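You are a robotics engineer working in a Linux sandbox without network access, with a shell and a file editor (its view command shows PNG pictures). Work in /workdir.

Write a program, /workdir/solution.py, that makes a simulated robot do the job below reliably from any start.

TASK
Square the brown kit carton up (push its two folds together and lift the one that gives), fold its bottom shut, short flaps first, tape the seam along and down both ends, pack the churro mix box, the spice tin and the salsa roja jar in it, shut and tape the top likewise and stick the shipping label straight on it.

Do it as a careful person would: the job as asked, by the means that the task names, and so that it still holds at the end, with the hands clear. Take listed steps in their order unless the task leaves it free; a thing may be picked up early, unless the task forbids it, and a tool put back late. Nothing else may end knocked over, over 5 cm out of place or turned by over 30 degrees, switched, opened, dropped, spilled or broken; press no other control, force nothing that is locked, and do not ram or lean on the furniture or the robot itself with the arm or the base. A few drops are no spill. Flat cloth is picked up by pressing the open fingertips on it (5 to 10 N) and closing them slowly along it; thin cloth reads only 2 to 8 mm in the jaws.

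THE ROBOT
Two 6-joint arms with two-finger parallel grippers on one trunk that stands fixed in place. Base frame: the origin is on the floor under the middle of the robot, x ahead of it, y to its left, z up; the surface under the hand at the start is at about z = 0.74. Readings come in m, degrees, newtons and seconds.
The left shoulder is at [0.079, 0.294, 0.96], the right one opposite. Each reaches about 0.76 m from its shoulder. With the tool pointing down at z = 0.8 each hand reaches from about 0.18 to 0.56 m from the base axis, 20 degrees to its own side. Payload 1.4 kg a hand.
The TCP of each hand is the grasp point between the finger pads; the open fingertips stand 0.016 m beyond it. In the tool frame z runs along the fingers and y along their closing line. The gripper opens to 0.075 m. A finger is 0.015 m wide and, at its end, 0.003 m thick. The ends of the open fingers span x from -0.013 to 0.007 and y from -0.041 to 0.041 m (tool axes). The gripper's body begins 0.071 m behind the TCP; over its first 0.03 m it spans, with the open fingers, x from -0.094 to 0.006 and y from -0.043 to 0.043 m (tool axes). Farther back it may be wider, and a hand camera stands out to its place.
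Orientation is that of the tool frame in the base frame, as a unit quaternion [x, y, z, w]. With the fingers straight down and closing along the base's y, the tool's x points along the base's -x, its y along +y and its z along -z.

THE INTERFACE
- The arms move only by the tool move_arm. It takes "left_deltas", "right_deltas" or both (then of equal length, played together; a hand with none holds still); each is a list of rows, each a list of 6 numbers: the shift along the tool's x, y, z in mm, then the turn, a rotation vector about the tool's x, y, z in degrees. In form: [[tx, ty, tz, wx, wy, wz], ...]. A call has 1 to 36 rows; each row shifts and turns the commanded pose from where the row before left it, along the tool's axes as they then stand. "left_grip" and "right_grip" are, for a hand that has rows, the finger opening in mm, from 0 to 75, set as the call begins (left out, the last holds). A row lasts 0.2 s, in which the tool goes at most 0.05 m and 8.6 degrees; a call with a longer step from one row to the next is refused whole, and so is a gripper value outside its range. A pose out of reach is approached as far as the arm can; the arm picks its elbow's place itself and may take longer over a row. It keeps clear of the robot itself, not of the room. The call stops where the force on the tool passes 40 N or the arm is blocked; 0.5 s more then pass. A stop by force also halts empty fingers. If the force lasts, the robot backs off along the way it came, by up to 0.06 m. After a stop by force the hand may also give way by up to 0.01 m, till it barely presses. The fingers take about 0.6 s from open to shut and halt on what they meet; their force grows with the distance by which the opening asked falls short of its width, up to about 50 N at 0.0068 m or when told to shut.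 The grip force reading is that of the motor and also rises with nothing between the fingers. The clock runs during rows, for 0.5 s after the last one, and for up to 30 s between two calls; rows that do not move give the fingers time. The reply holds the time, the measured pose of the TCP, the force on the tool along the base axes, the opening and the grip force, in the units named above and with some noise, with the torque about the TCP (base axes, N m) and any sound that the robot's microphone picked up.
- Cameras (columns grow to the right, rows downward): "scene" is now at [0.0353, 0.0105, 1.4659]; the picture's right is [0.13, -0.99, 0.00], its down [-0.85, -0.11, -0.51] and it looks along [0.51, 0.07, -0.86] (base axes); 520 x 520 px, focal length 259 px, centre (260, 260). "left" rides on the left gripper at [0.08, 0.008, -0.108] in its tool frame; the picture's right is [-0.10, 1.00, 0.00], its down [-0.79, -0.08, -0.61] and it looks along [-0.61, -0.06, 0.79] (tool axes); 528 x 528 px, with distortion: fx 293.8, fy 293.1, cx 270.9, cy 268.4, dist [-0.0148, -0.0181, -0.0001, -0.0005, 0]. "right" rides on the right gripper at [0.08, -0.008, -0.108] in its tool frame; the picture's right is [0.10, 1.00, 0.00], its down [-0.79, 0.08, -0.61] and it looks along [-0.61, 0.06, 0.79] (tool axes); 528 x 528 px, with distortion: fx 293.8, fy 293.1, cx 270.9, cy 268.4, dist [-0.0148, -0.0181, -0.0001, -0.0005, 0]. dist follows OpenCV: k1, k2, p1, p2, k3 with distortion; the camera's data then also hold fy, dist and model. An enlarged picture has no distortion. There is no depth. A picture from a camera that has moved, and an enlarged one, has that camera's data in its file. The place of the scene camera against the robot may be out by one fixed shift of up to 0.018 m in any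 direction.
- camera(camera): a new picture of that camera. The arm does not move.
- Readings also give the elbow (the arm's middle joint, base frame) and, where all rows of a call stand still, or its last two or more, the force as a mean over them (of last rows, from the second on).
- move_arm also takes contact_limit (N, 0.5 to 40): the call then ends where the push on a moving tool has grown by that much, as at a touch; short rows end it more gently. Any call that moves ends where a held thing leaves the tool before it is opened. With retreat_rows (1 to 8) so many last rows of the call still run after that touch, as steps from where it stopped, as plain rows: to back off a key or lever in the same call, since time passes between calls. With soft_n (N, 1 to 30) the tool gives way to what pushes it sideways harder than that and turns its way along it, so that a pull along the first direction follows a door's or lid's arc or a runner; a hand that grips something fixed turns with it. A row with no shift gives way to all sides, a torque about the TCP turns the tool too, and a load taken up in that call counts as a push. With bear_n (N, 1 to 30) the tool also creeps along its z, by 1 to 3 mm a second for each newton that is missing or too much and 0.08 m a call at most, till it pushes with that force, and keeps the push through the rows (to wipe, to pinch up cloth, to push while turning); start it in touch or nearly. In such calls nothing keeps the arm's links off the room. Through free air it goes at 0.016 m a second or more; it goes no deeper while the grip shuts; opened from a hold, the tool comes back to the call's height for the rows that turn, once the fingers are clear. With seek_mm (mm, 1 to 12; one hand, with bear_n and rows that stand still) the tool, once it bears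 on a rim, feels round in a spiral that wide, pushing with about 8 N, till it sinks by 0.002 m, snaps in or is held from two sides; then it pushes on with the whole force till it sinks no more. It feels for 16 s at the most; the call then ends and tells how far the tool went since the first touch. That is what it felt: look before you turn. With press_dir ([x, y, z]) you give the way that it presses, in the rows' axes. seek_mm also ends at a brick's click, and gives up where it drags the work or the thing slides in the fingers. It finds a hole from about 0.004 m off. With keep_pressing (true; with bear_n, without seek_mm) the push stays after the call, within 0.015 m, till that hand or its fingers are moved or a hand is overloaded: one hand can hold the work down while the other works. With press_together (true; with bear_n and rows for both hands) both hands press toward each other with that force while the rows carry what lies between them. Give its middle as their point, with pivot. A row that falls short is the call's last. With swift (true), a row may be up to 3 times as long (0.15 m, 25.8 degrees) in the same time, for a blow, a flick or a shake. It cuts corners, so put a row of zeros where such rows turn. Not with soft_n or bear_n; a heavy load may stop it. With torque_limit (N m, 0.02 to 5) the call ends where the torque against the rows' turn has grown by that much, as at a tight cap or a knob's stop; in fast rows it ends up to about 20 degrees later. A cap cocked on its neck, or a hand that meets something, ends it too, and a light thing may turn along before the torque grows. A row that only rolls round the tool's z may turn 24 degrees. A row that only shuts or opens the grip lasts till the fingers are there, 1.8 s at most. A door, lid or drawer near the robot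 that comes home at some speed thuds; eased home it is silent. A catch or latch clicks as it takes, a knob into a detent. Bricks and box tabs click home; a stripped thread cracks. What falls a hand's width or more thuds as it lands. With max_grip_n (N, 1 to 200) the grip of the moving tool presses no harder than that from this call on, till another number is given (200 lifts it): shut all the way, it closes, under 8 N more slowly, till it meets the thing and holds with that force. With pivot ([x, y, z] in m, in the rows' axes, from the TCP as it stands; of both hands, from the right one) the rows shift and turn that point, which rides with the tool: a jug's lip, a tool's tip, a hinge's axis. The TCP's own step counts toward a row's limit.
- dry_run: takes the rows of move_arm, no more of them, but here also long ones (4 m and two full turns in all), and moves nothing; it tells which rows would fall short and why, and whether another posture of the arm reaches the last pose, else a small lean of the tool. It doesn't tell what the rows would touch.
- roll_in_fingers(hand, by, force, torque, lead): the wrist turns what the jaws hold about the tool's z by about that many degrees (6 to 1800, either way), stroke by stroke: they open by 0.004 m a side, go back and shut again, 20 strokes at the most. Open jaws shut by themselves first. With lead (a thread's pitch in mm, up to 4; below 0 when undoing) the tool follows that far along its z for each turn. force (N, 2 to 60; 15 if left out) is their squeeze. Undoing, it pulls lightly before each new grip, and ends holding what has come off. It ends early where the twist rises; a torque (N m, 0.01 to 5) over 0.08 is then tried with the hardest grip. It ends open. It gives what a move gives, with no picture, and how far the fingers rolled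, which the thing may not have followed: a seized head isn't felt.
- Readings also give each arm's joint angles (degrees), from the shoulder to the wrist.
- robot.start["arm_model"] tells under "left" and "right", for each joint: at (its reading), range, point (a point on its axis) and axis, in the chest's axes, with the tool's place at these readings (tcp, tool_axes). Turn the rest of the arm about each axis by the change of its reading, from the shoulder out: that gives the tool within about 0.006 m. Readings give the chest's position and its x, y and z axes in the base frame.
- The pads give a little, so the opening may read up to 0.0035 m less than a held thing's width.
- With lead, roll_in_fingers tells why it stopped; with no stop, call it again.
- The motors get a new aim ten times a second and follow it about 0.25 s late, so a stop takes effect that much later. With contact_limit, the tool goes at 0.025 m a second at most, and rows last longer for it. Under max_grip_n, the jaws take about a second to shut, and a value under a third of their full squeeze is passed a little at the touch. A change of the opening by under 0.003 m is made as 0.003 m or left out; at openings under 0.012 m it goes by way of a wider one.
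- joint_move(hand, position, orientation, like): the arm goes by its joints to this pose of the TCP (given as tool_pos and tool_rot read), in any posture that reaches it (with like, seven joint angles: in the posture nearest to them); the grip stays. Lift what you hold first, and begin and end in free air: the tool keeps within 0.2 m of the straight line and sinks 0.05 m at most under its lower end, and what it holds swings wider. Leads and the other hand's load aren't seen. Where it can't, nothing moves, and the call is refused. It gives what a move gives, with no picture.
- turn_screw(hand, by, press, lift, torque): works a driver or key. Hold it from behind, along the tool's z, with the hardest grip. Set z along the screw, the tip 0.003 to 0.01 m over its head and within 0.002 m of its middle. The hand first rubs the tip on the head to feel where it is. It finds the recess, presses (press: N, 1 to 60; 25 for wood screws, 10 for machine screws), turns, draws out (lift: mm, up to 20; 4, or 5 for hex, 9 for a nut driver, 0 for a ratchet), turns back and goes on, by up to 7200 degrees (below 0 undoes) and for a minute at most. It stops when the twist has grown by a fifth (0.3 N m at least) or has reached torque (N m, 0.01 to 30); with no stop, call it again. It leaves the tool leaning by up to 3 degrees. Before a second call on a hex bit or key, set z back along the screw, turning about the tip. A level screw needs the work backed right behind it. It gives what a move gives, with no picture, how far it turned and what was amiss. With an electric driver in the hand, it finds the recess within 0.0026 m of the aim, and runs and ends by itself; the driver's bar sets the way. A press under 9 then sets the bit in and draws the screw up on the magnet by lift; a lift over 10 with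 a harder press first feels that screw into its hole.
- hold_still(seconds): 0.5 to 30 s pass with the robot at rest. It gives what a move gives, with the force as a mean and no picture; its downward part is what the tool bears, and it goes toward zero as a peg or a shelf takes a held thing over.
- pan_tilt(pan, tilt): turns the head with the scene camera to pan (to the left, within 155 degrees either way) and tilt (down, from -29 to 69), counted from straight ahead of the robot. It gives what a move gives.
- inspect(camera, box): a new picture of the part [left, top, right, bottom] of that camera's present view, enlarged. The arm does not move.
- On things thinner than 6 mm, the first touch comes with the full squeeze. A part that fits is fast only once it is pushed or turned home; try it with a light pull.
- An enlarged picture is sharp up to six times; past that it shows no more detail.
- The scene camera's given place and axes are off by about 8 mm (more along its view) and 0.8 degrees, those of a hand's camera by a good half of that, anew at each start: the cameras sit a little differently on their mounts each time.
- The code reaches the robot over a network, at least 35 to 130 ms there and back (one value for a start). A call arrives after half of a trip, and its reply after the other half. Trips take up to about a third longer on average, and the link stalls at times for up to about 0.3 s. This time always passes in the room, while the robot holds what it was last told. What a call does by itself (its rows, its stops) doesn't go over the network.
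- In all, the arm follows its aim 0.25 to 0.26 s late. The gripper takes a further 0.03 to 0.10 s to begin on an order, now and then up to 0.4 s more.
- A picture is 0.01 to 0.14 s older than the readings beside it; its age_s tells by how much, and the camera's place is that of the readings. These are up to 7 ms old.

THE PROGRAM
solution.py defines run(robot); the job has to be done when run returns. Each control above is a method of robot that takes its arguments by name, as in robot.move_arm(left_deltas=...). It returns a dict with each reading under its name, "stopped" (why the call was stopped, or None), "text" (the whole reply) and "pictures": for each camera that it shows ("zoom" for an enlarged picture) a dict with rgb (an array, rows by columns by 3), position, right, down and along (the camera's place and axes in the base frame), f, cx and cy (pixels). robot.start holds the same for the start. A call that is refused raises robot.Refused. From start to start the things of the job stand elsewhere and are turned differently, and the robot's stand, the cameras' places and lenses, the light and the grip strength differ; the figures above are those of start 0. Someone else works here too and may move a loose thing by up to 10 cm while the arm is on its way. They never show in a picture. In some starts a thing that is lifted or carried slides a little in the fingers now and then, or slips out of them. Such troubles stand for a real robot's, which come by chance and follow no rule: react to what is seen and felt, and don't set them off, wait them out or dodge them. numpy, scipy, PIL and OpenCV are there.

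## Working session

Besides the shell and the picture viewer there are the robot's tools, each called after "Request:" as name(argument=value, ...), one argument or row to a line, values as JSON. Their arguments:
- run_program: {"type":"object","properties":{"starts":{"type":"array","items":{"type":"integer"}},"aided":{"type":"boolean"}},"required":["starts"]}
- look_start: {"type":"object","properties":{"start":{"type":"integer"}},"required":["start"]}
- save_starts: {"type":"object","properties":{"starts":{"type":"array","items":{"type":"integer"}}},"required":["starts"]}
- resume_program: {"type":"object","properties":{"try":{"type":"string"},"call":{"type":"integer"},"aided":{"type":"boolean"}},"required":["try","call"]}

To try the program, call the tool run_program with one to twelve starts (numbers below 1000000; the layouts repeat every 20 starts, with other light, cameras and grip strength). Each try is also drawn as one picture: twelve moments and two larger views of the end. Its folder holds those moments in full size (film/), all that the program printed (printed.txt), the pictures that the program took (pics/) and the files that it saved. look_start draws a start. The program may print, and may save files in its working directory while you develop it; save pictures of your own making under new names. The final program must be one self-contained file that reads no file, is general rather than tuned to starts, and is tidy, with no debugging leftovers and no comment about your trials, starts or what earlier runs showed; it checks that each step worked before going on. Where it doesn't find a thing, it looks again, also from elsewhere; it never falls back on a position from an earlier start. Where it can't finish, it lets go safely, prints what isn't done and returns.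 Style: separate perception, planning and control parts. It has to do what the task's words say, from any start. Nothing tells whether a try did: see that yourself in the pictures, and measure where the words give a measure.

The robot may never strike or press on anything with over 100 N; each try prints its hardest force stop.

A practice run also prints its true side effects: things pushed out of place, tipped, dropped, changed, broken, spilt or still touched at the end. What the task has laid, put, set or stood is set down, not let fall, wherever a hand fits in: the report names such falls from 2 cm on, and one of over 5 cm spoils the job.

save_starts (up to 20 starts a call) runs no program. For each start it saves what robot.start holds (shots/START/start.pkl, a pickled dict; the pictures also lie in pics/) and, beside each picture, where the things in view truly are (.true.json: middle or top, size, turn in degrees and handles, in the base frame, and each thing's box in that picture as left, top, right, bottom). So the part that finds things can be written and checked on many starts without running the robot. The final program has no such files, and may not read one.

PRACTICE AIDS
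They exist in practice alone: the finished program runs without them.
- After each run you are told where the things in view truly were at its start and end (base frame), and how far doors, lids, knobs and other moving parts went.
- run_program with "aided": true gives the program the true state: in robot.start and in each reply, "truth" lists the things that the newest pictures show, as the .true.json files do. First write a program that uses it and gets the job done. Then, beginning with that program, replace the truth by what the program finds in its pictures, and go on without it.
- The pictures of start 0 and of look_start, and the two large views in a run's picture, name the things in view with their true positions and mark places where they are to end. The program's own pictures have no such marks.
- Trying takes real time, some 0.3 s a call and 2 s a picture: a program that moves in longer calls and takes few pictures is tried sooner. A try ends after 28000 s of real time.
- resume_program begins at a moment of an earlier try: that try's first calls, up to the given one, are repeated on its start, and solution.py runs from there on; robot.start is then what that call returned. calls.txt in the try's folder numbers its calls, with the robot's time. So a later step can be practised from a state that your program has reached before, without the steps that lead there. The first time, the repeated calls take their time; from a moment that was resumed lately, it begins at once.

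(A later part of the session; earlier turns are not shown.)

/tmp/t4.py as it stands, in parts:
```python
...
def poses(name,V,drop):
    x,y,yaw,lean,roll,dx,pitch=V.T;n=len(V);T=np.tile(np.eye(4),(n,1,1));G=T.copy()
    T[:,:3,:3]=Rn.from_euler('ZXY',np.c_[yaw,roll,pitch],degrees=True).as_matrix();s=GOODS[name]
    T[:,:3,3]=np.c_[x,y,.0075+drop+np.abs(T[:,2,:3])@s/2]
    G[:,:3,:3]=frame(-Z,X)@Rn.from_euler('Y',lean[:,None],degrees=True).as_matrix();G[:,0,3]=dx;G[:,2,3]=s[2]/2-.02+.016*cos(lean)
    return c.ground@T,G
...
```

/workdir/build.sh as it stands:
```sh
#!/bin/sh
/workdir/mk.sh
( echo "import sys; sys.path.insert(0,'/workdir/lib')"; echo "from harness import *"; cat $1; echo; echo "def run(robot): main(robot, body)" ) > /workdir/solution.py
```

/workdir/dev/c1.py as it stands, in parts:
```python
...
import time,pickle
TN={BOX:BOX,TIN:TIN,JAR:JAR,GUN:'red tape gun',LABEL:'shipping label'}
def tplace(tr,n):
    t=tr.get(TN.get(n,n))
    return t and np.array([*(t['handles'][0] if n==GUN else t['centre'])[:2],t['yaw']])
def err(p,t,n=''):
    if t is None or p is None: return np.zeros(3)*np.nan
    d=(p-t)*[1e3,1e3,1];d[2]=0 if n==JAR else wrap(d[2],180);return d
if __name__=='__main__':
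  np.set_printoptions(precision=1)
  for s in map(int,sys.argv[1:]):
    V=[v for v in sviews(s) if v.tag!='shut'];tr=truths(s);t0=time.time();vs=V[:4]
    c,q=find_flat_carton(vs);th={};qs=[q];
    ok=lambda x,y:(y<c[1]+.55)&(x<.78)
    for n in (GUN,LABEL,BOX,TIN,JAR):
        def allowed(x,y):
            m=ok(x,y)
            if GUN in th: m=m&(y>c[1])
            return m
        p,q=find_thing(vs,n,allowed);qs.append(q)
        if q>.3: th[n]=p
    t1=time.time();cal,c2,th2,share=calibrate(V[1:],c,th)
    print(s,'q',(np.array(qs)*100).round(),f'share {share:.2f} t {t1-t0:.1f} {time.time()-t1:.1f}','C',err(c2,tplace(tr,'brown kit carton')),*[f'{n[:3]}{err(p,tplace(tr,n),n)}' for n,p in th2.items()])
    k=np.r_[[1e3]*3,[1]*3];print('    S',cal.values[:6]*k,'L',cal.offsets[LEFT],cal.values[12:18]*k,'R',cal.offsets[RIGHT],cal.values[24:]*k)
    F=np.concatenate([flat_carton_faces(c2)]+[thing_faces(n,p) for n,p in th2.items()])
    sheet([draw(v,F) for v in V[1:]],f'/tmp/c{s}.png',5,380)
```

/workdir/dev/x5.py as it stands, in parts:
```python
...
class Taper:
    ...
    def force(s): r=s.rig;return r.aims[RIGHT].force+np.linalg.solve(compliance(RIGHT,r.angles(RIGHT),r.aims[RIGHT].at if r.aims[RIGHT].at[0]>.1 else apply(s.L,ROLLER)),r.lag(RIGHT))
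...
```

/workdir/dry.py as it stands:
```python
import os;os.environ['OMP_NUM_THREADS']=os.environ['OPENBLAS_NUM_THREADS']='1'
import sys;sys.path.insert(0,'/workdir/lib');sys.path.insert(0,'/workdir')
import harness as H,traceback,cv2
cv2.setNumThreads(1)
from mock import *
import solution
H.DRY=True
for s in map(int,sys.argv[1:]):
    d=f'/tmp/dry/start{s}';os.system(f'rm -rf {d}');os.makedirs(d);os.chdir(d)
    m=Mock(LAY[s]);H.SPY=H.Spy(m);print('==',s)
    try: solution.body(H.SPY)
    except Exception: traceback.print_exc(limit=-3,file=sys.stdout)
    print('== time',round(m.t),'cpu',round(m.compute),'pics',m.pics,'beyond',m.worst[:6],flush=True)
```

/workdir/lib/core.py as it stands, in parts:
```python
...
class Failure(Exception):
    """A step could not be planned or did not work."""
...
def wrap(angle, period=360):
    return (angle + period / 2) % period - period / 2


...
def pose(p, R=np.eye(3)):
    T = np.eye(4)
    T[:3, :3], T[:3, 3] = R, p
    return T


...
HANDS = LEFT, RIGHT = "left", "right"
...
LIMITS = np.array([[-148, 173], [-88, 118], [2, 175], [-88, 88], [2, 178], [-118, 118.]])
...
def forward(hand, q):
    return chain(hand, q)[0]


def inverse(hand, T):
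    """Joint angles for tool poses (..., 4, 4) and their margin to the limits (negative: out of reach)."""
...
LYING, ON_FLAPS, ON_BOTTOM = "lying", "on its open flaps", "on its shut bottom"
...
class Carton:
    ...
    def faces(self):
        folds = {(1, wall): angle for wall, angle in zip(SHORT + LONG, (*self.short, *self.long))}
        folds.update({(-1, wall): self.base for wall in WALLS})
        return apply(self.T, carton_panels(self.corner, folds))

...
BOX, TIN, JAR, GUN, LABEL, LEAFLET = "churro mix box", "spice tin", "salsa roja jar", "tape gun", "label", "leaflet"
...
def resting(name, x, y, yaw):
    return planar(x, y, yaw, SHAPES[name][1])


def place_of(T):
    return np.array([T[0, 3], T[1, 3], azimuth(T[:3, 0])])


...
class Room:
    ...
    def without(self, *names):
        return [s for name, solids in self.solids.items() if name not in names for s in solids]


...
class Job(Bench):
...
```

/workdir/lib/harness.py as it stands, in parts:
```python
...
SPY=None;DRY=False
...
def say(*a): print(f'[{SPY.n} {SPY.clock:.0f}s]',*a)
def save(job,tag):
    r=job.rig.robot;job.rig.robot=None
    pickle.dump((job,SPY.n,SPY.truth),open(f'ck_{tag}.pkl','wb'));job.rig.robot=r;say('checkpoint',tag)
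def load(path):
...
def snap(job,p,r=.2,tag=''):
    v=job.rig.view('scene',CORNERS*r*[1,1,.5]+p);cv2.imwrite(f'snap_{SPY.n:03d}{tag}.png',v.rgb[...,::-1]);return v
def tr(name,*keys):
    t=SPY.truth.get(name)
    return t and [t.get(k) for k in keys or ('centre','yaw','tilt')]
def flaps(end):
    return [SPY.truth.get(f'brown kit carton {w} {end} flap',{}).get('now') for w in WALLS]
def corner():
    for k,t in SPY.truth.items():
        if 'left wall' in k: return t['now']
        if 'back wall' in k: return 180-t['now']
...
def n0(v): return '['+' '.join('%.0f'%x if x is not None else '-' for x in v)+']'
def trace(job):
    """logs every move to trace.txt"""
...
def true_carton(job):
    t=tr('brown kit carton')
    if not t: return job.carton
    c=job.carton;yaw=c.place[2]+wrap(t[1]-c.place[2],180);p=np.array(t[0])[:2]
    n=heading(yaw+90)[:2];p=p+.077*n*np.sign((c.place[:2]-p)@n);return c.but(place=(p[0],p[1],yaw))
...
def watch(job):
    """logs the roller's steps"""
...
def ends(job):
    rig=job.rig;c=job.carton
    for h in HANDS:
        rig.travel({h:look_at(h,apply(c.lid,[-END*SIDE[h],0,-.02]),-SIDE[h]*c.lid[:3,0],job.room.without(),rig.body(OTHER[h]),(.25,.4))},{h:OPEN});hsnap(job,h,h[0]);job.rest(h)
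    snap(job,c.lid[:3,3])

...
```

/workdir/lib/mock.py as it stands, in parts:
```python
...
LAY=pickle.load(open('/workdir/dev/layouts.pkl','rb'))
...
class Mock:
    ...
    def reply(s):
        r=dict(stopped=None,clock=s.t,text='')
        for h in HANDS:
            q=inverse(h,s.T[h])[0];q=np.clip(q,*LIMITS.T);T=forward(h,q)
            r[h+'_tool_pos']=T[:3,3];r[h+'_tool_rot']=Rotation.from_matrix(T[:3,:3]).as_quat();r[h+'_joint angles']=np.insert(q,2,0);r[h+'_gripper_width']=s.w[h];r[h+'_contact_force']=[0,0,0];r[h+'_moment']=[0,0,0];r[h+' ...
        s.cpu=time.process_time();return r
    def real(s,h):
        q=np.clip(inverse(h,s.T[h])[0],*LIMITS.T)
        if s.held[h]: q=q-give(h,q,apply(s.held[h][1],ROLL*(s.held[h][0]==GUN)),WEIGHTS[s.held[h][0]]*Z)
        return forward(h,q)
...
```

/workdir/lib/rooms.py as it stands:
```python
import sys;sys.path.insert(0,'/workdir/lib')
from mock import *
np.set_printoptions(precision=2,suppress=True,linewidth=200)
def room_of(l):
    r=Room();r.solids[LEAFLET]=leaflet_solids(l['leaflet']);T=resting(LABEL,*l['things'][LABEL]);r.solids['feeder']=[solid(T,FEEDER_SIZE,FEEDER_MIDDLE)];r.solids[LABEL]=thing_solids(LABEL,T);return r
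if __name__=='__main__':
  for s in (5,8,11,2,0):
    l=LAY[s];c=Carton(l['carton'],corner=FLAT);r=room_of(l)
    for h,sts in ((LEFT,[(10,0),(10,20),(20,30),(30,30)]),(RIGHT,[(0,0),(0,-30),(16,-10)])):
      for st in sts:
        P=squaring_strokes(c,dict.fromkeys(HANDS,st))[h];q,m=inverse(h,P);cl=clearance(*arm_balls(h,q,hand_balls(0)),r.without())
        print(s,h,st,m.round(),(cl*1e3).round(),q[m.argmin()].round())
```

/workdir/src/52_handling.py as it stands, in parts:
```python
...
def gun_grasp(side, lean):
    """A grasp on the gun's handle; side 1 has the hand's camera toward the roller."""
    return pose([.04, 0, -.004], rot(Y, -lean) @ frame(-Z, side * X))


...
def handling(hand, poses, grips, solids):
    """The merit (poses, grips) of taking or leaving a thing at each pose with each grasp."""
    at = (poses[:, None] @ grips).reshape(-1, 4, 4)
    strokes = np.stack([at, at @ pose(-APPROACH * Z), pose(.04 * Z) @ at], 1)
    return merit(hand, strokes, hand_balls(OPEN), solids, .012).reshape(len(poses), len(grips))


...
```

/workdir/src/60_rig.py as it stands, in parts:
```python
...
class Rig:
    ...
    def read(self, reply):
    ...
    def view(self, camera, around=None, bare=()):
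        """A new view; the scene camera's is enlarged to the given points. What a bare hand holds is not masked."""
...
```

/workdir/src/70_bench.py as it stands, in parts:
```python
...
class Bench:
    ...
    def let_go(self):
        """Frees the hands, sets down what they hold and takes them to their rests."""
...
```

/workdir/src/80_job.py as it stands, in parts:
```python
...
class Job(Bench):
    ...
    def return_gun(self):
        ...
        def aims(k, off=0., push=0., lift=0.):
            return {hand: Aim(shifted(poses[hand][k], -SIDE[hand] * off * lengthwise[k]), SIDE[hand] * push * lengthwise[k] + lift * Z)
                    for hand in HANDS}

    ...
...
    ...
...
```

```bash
        rig.travel({RIGHT: roller.aim(-TAIL, FIRST_WALL, .035).T})
        for _ in range(3):
            roller.sight()
            roller.glide((-TAIL, FIRST_WALL, .012))
            if roller.stick(-TAIL, -brink, FIRST_WALL):
                break
            roller.glide((-brink, FIRST_WALL, .02), (-TAIL, FIRST_WALL, .035))
        else:
            raise Failure("the tape did not take on the right wall")
        roller.glide((-brink, FIRST_WALL), (-END - BEND, 110, .008), (-END - BEND / 2, 106, .012), (-END + .016, 100, .012))
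        roller.bear(-END + .016, 100, rolling=False)
        roller.bear(-.065, 95)
        roller.bear(-.02, 92)
        self.lift_left()
        ran = [roller.bear(along, elevation) for along, elevation in ((.02, 68), (.06, 40), (END - .014, LAST_WALL))]
        roller.glide((END - .014, LAST_WALL), (END + BEND / 2, LAST_WALL, .012), (brink, LAST_WALL, .012))
        hold = planned(*plan_taping(self.carton, self.room.without("carton")), "hold the carton against the roller")
        rig.travel({LEFT: shifted(hold, .03 * Z)}, {LEFT: 0})
        rig.stroke({LEFT: [hold, Aim(hold, -16 * Z)]})
        stuck = roller.stick(brink, TAIL, LAST_WALL)
        roller.glide((TAIL, LAST_WALL), (TAIL + .01, LAST_WALL, .008))
        self.lift_left()
        roller.glide((TAIL + .015, 40, .008), (TAIL + .015, 65, .02), (TAIL + .015, 65, .05))
        return any(ran) and stuck

    def lift_left(self):
        hold = self.rig.aims[LEFT].T
        self.rig.stroke({LEFT: [hold, shifted(hold, .04 * Z)]}, speed=.15)
        self.rest(LEFT)

    def seal(self):
        """Folds the upper end shut, short flaps first, and tapes it."""
        self.shift(self.places.taping)
        if not self.creased:
            self.fold_short_flaps()
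            self.shift(self.places.taping, .03)
        self.shut_long_flaps()
        self.take_gun()
        taped = self.tape()
        self.put(RIGHT, self.poses[GUN])
        self.see_carton(self.carton.but(long=50))
        if not taped or self.carton.long.min() < 80:
            raise Failure("the tape does not hold the flaps")

    # ---- packing and labelling ----

    def pick_for_packing(self, name, beside):
        """Picks one of the goods up with a grasp that leaves room in the carton, after laying it handier if need be."""
        grips, rooms = plan_packing_grasps(self.carton, name, beside)

        def handier():
            goals = free_places(name, self.poses[name][:2, 3], self.table, self.room.without(name, "table"), Swept(cartons=[self.carton]))
            goals = goals[np.argsort(effort(goals, self.poses[name]) - 4 * goals[:, 1, 3])[:600]]
            picks = packing_picks(name, goals, grips, rooms, self.room.without(name)).max((1, 2))
            return goals[picks > -9], effort(goals[picks > -9], self.poses[name]) - picks[picks > -9]

        for _ in range(4):
            scores = packing_picks(name, self.poses[name][None], grips, rooms, self.room.without(name))[0]
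            side, k = np.unravel_index(scores.argmax(), scores.shape)
            if scores.max() <= -9:
                self.carry(name, handier)
            elif self.take(LEFT, name, symmetries(name)[side] @ grips[k]):
                self.rig.loads[LEFT].T = self.rig.loads[LEFT].T @ symmetries(name)[side]
                return grips[k]
            else:
                self.find(name)
        raise Failure(f"the {name} could not be picked up")

    def pack(self, name):
        """Sets one of the goods down on the carton's floor."""
        rig = self.rig
        if name in self.packed:
            return
        self.shift(self.places.packing, .04)
        self.rest(RIGHT)
        beside = [s for other, T in self.packed.items() for s in thing_solids(other, self.carton.ground @ T)]
        grip = self.pick_for_packing(name, beside)
        self.see_carton()
        way = plan_packing_way(self.carton, name, grip, beside)
        rig.travel({LEFT: way[-1]})
        self.expect_carton()
        for level, legs in ((5, way[5:4:-1]), (2, way[4:1:-1]), (0, way[1::-1])):
            rig.stroke({LEFT: legs}, speed=.09)
            if rig.lag(LEFT)[2] < -.018:
                rig.stroke({LEFT: way[level + 1:]})
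                raise Failure(f"the {name} does not go down into the carton")
        if not rig.holds(LEFT):
            raise Failure(f"the {name} has slipped out of the fingers")
        self.packed[name] = resting_in(name, inv(self.carton.ground) @ rig.tool(LEFT) @ rig.loads[LEFT].T)
        rig.loads[LEFT] = None
        rig.grip({LEFT: gripped_width(name) + .012}, max_grip_n=200)
        rig.stroke({LEFT: way[1:]}, speed=.15)

    def stick_label(self):
        """Takes the label by its overhang, lays it along the seam and presses it on."""
        rig = self.rig

        def plan(carton):
            return plan_label(self.poses[LABEL], carton, self.room.without(LABEL, "carton"))

        if plan(self.carton)[1] < .35:
            self.shift(max(self.places.labelling, key=lambda place: plan(self.carton.but(place=place))[1]))
        self.rest(RIGHT)
        if not self.confirm(LABEL, [rig.view("scene", apply(self.poses[LABEL], CORNERS * .11))], self.poses[LABEL]):
            self.find(LABEL)
        pinch, held, spot, laying, taps = planned(*plan(self.carton), "stick the label on")
        rig.travel({LEFT: backed(self.poses[LABEL] @ pinch, .045)}, {LEFT: PINCH_GAP})
        pinch = self.poses[LABEL] @ pinch
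        rig.settle(LEFT)
        rig.stroke({LEFT: [pinch]}, speed=.08)
        rig.grip({LEFT: 0}, wait=.6)
        del self.room.solids[LABEL]
        rig.stroke({LEFT: [shifted(pinch, .015 * Z), shifted(pinch, .07 * Z)]}, speed=.06)
        rig.loads[LEFT] = Load(LABEL, held)
        rig.travel({LEFT: laying[0]})
        rig.stroke({LEFT: laying[1:]}, speed=.05)
        rig.loads[LEFT] = None
        rig.travel({RIGHT: shifted(taps[0], .03 * Z)}, {RIGHT: .04})
        rig.stroke({RIGHT: [taps[0], Aim(taps[0], -TAPPING * Z)]}, speed=.08)
        rig.grip({LEFT: .008})
        away = shifted(laying[-1], -.03 * spot[:3, 1])
        rig.stroke({LEFT: [away, shifted(away, .04 * Z)]}, speed=.05)
        self.rest(LEFT)
        for width in (.056, .016):
            rig.stroke({RIGHT: [shifted(rig.aims[RIGHT].T, .012 * Z)]}, openings={RIGHT: width})
            rig.stroke({RIGHT: [aim for T in taps for aim in (shifted(T, .01 * Z), T, Aim(T, -TAPPING * Z), Aim(T, -TAPPING * Z), shifted(T, .01 * Z))]})
            taps = taps[::-1]
        rig.stroke({RIGHT: [shifted(taps[0], .05 * Z)]})

    # ---- the whole job ----

    def other_states(self):
        """What else the carton may look like after a step that went amiss."""
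        carton = self.carton
        if carton.stance == LYING and carton.loose:
            return [carton.but(corner=corner) for corner in (FLAT, 25, 45, 65, 90)]
        if carton.stance == LYING:
            return [Carton(carton.place, ON_BOTTOM), Carton(carton.place, ON_FLAPS, short=90, long=90)]
        return [carton.but(short=short, long=long) for short, long in ((0, 0), (60, 0), (90, 0), (90, 50), (90, 90))]

    def recover(self):
        self.let_go()
        if self.places:
            self.see_carton(*self.other_states())
        for name in sorted(self.lost):
            self.find(name)

    def attempt(self, step, *arguments):
        """Does a step, with a fresh look and a new beginning where it fails."""
        for left in (3, 2, 1, 0):
            try:
                if left < 3:
                    self.recover()
                return step(*arguments)
            except Failure:
                if not left:
                    raise

    def steps(self):
        return [("finding the things", self.survey), ("squaring the carton", self.square_up),
                ("standing it bottom up", self.stand_up), ("shutting and taping its bottom", self.seal),
                ("turning it over", self.turn_over), *((f"packing the {name}", self.pack, name) for name in GOODS),
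                ("shutting and taping its top", self.seal), ("sticking the label on", self.stick_label),
                ("putting the tape gun back", self.return_gun)]
'''
open(p,'w').write(head+fold+tail)
p='/workdir/src/54_carton.py';s=open(p).read()
s=s.replace('    return poses, pushes, score\n','    return (poses, pushes), score\n')
s=s.replace('''"""The left hand's hold on the top while the roller is on the left wall, its score, and the merit of the gun's way."""
    steps = [(END + BEND, LAST_WALL, .012), (TAIL, LAST_WALL), (-TAIL, FIRST_WALL, .03), (-END, 105, .012), (0, 90),
             (END / 2, 45), (TAIL + .015, 65, .04)]
    poses = np.array([on_seam(carton, *step)[0] @ TAPING_GRASP for step in steps])''','''"""The left hand's hold on the top while the roller is on the left wall."""
    poses = np.array([on_seam(carton, *step)[0] @ TAPING_GRASP for step in ((END + BEND, LAST_WALL, .012), (TAIL, LAST_WALL))])''')
s=s.replace('inverse(RIGHT, poses[:2])[0], balls)','inverse(RIGHT, poses)[0], balls)').replace('    return *pick(holds[:, 0], merits, dislikes), merit(RIGHT, poses[None], balls, solids)[0]','    return pick(holds[:, 0], merits, dislikes)')
open(p,'w').write(s)
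p='/workdir/src/58_places.py';s=open(p).read()
s=s.replace('        front = table[0]\n','        front, self.flat = table[0], flat.place\n');open(p,'w').write(s)
E
cat > src/90_run.py <<'E'


def run(robot):
    job = Job(robot)
    steps = job.steps()
    try:
        while steps:
            job.attempt(*steps[0][1:])
            steps.pop(0)
    except (Failure, robot.Refused) as failure:
        print(f"Stopped because {failure}. Not done:", "; ".join(step[0] for step in steps))
    for ending in (job.let_go, job.return_gun, job.let_go):
        try:
            ending()
        except (Failure, KeyError, robot.Refused) as failure:
            print(f"Could not tidy up: {failure}")
E
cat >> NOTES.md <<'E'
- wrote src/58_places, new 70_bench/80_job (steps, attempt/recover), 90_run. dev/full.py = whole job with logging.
E
```

```text
(no output)
```

```bash
cd /workdir && python - <<'E'
p='lib/mock.py';s=open(p).read()
s=s.replace("text='')","text='heard: rip')").replace("q=inverse(h,s.T[h])[0];q=np.clip(q,*LIMITS.T);T=forward(h,q)","q=inverse(h,s.T[h])[0];q=np.clip(q,*LIMITS.T)\n            if s.job and hasattr(s.job,'rig') and s.job.rig.aims[h].force.any(): q=inverse(h,s.job.rig.aims[h].T)[0]-s.job.rig.calibration.offsets[h]\n            elif hasattr(s,'held') and s.held[h]: q=inverse(h,s.real(h))[0]\n            T=forward(h,q)")
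open(p,'w').write(s)
p='lib/harness.py';s=open(p).read()
s+='''
TN={BOX:BOX,TIN:TIN,JAR:JAR,GUN:'red tape gun',LABEL:'shipping label'}
def true_place(job):
    """true place of the carton in the program's convention, and its tilt"""
    t=tr('brown kit carton')
    if not t: return None
    if t[0][2]<.76: return np.array([*t[0][:2],t[1]])
    if job.carton.stance==LYING: return np.array([*t[0][:2],job.carton.place[2]+wrap(t[1]-job.carton.place[2],180)])
    return true_carton(job).place
def spy_on(job):
    """logs failures, sightings and picks"""
    def wrap_(cls,name,after):
        f=getattr(cls,name)
        def g(s,*a,**k):
            out=f(s,*a,**k);after(s,out,*a);return out
        setattr(cls,name,g)
    def sighted(b,out,*a):
        c,fit=out;t=true_place(b);who=[f.name for f in traceback.extract_stack()[:-2] if f.name not in('g','attempt','see_carton','main','body','run','<module>','h')][-2:]
        say(' see','/'.join(who),'%.2f'%fit,c.stance[:9],n0(c.place*[1e3,1e3,1]),'c%.0f'%c.corner,n0([*c.short,*c.long]),'err',t is not None and n0((c.place-t)*[1e3,1e3,1]),'c%.0f'%(corner() or 0),n0(flaps('top' if c.stance==ON_BOTTOM else 'bottom')))
        if 'expect_carton' in who and not DRY:
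            for h in HANDS: b.rig.view(h)
    def confirmed(b,out,name,*a):
        t=SPY.truth.get(TN[name]);p=place_of(b.poses[name]) if name in b.poses else np.zeros(3)
        say(' confirm',name[:5],out,n0(p*[1e3,1e3,1]),t and n0([*((p[:2]-(t['handles'][0] if name==GUN else t['centre'])[:2])*1e3),wrap(p[2]-t['yaw'],180)*(name!=JAR)]))
    wrap_(Bench,'sight_carton',sighted);wrap_(Bench,'confirm',confirmed);wrap_(Bench,'find',lambda b,o,n,*a:confirmed(b,'found',n))
    init=Failure.__init__
    def failed(e,*a):
        init(e,*a);who=[f.name for f in traceback.extract_stack()[:-1] if f.name not in('g','attempt','main','body','run','<module>','send','logged')][-4:]
        if who[-1]!='find_route': say('FAIL','/'.join(who),str(a[0])[:110])
    Failure.__init__=failed
def whole(robot,resume=None,first=0,last=99):
    Bench.belief=lambda b:b.carton and b.carton.faces()
    b=load(resume) if resume else Job(robot)
    trace(b);watch(b);spy_on(b)
    if DRY: robot.r.job=b
    try:
        for k,step in list(enumerate(b.steps()))[first:last]:
            b.attempt(*step[1:]);say('DONE',k,step[0]);save(b,str(k))
            if k in(3,8,9) and not DRY: snap(b,b.carton.lid[:3,3],.16)
    except Failure: traceback.print_exc(limit=-3,file=sys.stdout)
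    if last==99:
        b.let_go()
        if GUN in b.homes: b.return_gun()
        b.let_go()
        if b.carton.stance==ON_BOTTOM and not DRY: ends(b)
    return b
'''
s=s.replace(";job.rig.robot=r;say('checkpoint',tag)",";job.rig.robot=r")
open(p,'w').write(s)
E
echo "def body(robot): whole(robot)" > dev/full.py; ./build.sh dev/full.py; python dry.py 5 2>&1 | grep -vE 'bear|glide|sight \[' | cut -c1-170 | tail -60
```

```text
== 5
[21 17s]  confirm churr True [545 12 -88] None
[21 17s]  confirm spice True [462 17 -84] None
[21 17s]  confirm salsa True [492 110 -78] None
[21 17s]  confirm tape  True [553 -712 -1] None
[21 17s]  confirm label True [701 4 -64] None
[21 17s] DONE 0 finding the things
[24 36s]  confirm salsa True [494 112 -93] None
[33 47s]  confirm salsa True [558 247 2] None
[35 51s]  confirm spice True [463 17 -84] None
[44 61s]  confirm spice True [648 230 -30] None
[46 64s]  confirm churr True [547 11 -87] None
[55 74s]  confirm churr True [444 228 -30] None
[55 74s] FAIL square_up/stage_gun/carry/plan_transfer no way to carry the tape gun
[59 79s]  see whole/recover 0.62 lying [510 -210 -65] c2 [0 0 0 0] err False c0 [- - - -]
[59 79s] FAIL square_up/stage_gun/carry/plan_transfer no way to carry the tape gun
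[61 80s]  see whole/recover 0.64 lying [505 -208 -65] c2 [0 0 0 0] err False c0 [- - - -]
[61 80s] FAIL square_up/stage_gun/carry/plan_transfer no way to carry the tape gun
[63 81s]  see whole/recover 0.64 lying [501 -205 -65] c2 [0 0 0 0] err False c0 [- - - -]
[63 81s] FAIL square_up/stage_gun/carry/plan_transfer no way to carry the tape gun
Traceback (most recent call last):
  File "/workdir/lib/core.py", line 2208, in stage_gun
    self.carry(GUN, choose, [RIGHT])
    ~~~~~~~~~~^^^^^^^^^^^^^^^^^^^^^^
  File "/workdir/lib/core.py", line 2046, in carry
    hand, grasp, goal = plan_transfer(name, self.poses[name], *choose(), self.room.without(name), hands)
                        ~~~~~~~~~~~~~^^^^^^^^^^^^^^^^^^^^^^^^^^^^^^^^^^^^^^^^^^^^^^^^^^^^^^^^^^^^^^^^^^^
  File "/workdir/lib/core.py", line 1114, in plan_transfer
    raise Failure(f"no way to carry the {name}")
core.Failure: no way to carry the tape gun
== time 83 cpu 20 pics 24 beyond []
```

```bash
cd /workdir && cat > dev/p4.py <<'E'
import sys;sys.path.insert(0,'/workdir/lib')
from rooms import *
for s in range(12):
    l=LAY[s];S=room_of(l).without();T=resting(GUN,*l['things'][GUN])
    st=[(x,side,lean,roll) for x in (.04,.02) for side in (-1,1) for lean in range(-20,70,10) for roll in (0,-8,8,-16,16)]
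    G=np.array([pose([x,0,-.004],rot(X,roll)@gun_grasp(side,lean)[:3,:3]) for x,side,lean,roll in st])
    m=handling(RIGHT,T[None],G,S)[0];d=np.abs(np.array(st)-[.04,0,0,0])@[20,0,1/150,1/25];o=np.argsort(d-np.where(m>0,m,-9))[:3]
    print(s,l['things'][GUN],[(st[k],round(float(m[k]),2)) for k in o])
E
python dev/p4.py
```

```text
0 [ 0.34 -0.42  0.  ] [((0.04, -1, 0, 0), 1.0), ((0.04, -1, -10, 0), 1.0), ((0.04, -1, 10, 0), 1.0)]
1 [ 0.49 -0.62 16.  ] [((0.04, -1, 30, 0), 1.0), ((0.04, -1, 40, 0), 1.0), ((0.04, -1, 50, 0), 1.0)]
2 [ 0.44 -0.62 10.  ] [((0.04, -1, 20, 0), 1.0), ((0.04, -1, 30, 0), 1.0), ((0.04, -1, 40, 0), 1.0)]
3 [  0.37  -0.6  -14.  ] [((0.04, -1, 10, 0), 1.0), ((0.04, -1, 0, 0), 0.92), ((0.04, -1, 20, 0), 1.0)]
4 [ 0.37 -0.53 24.  ] [((0.04, -1, 0, 0), 1.0), ((0.04, -1, -10, 0), 1.0), ((0.04, -1, 10, 0), 1.0)]
5 [ 0.56 -0.72 -1.15] [((0.04, -1, 50, -16), 0.75), ((0.04, -1, 60, 0), 0.06), ((0.02, -1, 50, -8), 0.6)]
6 [ 0.52 -0.7  34.  ] [((0.04, -1, 50, -16), 0.8), ((0.04, -1, 40, -16), 0.55), ((0.02, -1, 50, -16), 0.8)]
7 [ 0.41 -0.5  20.  ] [((0.04, -1, 0, 0), 1.0), ((0.04, -1, 10, 0), 1.0), ((0.04, -1, 20, 0), 1.0)]
8 [ 0.38 -0.63  0.  ] [((0.04, -1, 10, 0), 1.0), ((0.04, -1, 20, 0), 1.0), ((0.04, -1, 30, 0), 1.0)]
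9 [ 0.39 -0.68 22.  ] [((0.04, -1, 20, 0), 1.0), ((0.04, 1, 20, 0), 1.0), ((0.04, 1, 30, 0), 1.0)]
10 [  0.36  -0.47 -13.  ] [((0.04, -1, 0, 0), 1.0), ((0.04, -1, 10, 0), 1.0), ((0.04, -1, -10, 0), 0.96)]
11 [ 0.46 -0.59  3.  ] [((0.04, -1, 20, 0), 1.0), ((0.04, -1, 30, 0), 1.0), ((0.04, -1, 40, 0), 1.0)]
```

```bash
cd /workdir && ls && wc -l src/*.py
```

```text
build.sh
dev
dry.py
lg
lib
m.png
m2.png
mk.sh
mont.py
pics
runs
shots
solution.py
src
start0
t0.py
tr
   118 src/00_geometry.py
   115 src/10_arm.py
   122 src/20_things.py
   289 src/30_vision.py
   119 src/35_find.py
   114 src/40_calibration.py
   170 src/50_room.py
   117 src/52_handling.py
   293 src/54_carton.py
   120 src/56_packing.py
    46 src/58_places.py
   250 src/60_rig.py
   208 src/70_bench.py
    60 src/75_roller.py
   436 src/80_job.py
    16 src/90_run.py
  2593 total
```

```bash
cd /workdir && cat src/52_handling.py
```

```text
# ======================================================================================
# Planning: looking, picking and placing
# ======================================================================================

EYE, SIGHT = np.array([.08, 0, -.108]), unit([-.27, 0, 1])  # the hand camera and its freest line of sight
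APPROACH = .07
WEIGHTS = {BOX: 1.4, TIN: .7, JAR: 1.4, GUN: 4.5, LABEL: 0}
SQUEEZES = {BOX: 12, TIN: 12, JAR: 15, GUN: 200}


def look_poses(hand, target, solids, count, distances=(.32, .45)):
    """Poses on the hand's own side from which it sees the target, with the wrist set most differently."""
    random = np.random.default_rng(0)
    sights = unit(random.normal(0, .5, (1200, 3)) * [1, 1, 0] - Z)
    poses = np.array([placed(frame(sight, heading(random.uniform(0, 360))) @ frame(SIGHT, X).T, EYE,
                             target - random.uniform(*distances) * sight) for sight in sights])
    poses = poses[SIDE[hand] * (poses[:, 1, 3] - target[1]) > 0]
    poses = poses[merit(hand, poses[:, None], hand_balls(OPEN), solids, .04) > .9]
    if len(poses) < count:
        raise Failure(f"the {hand} hand finds no place to look from")
    wrists = inverse(hand, poses)[0][:, 3:] * [1, 1, .6]
    chosen = [np.linalg.norm(wrists - wrists.mean(0), axis=1).argmin()]
    while len(chosen) < count:
        chosen.append(np.linalg.norm(wrists[:, None] - wrists[chosen], axis=-1).min(1).argmax())
    return poses[sorted(chosen, key=lambda k: wrists[k, 2])]


def gun_grasp(side, lean):
    """A grasp on the gun's handle; side 1 has the hand's camera toward the roller."""
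    return pose([.04, 0, -.004], rot(Y, -lean) @ frame(-Z, side * X))


def grasps(name):
    """Tool poses on a thing, in its frame, and how much each is disliked."""
    if name == GUN:
        choices = [(gun_grasp(side, lean), abs(lean) / 150) for side in (-1, 1) for lean in (-20, -10, 0, 10, 20, 30)]
    else:
        height = .023 - GOODS[name][2] / 2
        choices = [(pose(height * Z, frame(-Z, heading(yaw)) @ rot(X, roll) @ rot(Y, lean)), abs(lean) / 150 + abs(roll) / 25)
                   for yaw in range(0, 360, 20 if name == JAR else 180) for roll in ((0,) if name == JAR else (-10, 0, 10))
                   for lean in (-45, -30, -15, 0, 12, 24)]
    return np.array([grasp for grasp, _ in choices]), np.array([dislike for _, dislike in choices])


def handling(hand, poses, grips, solids):
    """The merit (poses, grips) of taking or leaving a thing at each pose with each grasp."""
    at = (poses[:, None] @ grips).reshape(-1, 4, 4)
    strokes = np.stack([at, at @ pose(-APPROACH * Z), pose(.04 * Z) @ at], 1)
    return merit(hand, strokes, hand_balls(OPEN), solids, .012).reshape(len(poses), len(grips))


def plan_transfer(name, start, goals, costs, solids, hands=HANDS):
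    """The best hand, grasp and goal for carrying a thing from start to one of the goals."""
    grips, dislikes = grasps(name)
    best = -np.inf, None
    for hand in hands:
        picks = handling(hand, start[None], grips, solids)[0]
        usable = [k for k in np.argsort(dislikes - picks)[:8] if picks[k] > 0]
        if usable and len(goals):
            merits = np.minimum(handling(hand, goals, grips[usable], solids), picks[usable])
            scores = np.where(merits > 0, merits - dislikes[usable] - costs[:, None], -np.inf)
            goal, grip = np.unravel_index(scores.argmax(), scores.shape)
            best = max(best, (scores.max(), (hand, grips[usable[grip]], goals[goal])), key=lambda plan: plan[0])
    if best[1] is None:
        raise Failure(f"no way to carry the {name}")
    return best[1]


def balls_at(name, poses):
    balls = thing_balls(name, np.eye(4))
    return balls[:, :3] @ np.swapaxes(poses[..., :3, :3], -1, -2) + poses[..., None, :3, 3], balls[:, 3]


def free_places(name, near, table, solids, swept, reach=.4):
    """Poses on the table at which a thing is clear of the obstacles and of all that will pass."""
    front, left, right = table
    step, yaws = {GUN: (.04, range(0, 360, 15)), JAR: (.015, [0])}.get(name, (.02, range(0, 360, 30)))
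    poses = np.array([resting(name, x, y, yaw) for x in np.arange(front + .04, .68, step) for y in np.arange(left - .04, right, -step)
                      if np.hypot(x - near[0], y - near[1]) < reach for yaw in yaws])
    middles, radii = balls_at(name, poses)
    keep = ((middles[..., :2] - radii[:, None] > [front + .01, right + .01]) & (middles[..., 1:2] + radii[:, None] < left - .01)).all((1, 2))
    keep[keep] = swept.distance(middles[keep], radii) > .012
    keep[keep] = clearance(middles[keep], radii, solids) > .015
    return poses[keep]


class Swept:
    """What will pass over the table: the arms on their strokes, and the carton."""

    def __init__(self, strokes=(), cartons=()):
        self.strokes, self.cartons = list(strokes), list(cartons)

    def __add__(self, other):
        return Swept(self.strokes + other.strokes, self.cartons + other.cartons)

    @staticmethod
    def cells(points):
        return np.round((points[..., :2] - GRID[0, 0, :2]) / GRID_STEP).astype(int)

    def distance(self, middles, radii):
        """How far a thing of these balls (..., n, 3) lies from all that passes lower than its top."""
        top, free = (middles[..., 2] + radii).max(initial=TABLE) + .01, np.ones(GRID.shape[:2], np.uint8)
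        for hand, poses in self.strokes:
            passing, sizes = arm_balls(hand, inverse(hand, np.array(poses))[0], hand_balls(.05))
            sections = sizes ** 2 - np.maximum(passing[..., 2] - top, 0) ** 2
            for (i, j), section in zip(self.cells(passing[sections > 0]), sections[sections > 0]):
                cv2.circle(free, (int(j), int(i)), int(np.sqrt(section) / GRID_STEP + .5), 0, -1)
        for carton in self.cartons:
            cv2.fillConvexPoly(free, cv2.convexHull(self.cells(carton.faces().reshape(-1, 3))[:, ::-1].astype(np.int32)), 0)
        cells = np.clip(self.cells(middles), 0, np.array(free.shape) - 1)
        return (cv2.distanceTransform(free, cv2.DIST_L2, 5)[cells[..., 0], cells[..., 1]] * GRID_STEP - radii).min(-1)

    def room(self, name, poses):
        """The distance of a thing at each of these poses (..., 4, 4)."""
        return self.distance(*balls_at(name, poses))
```

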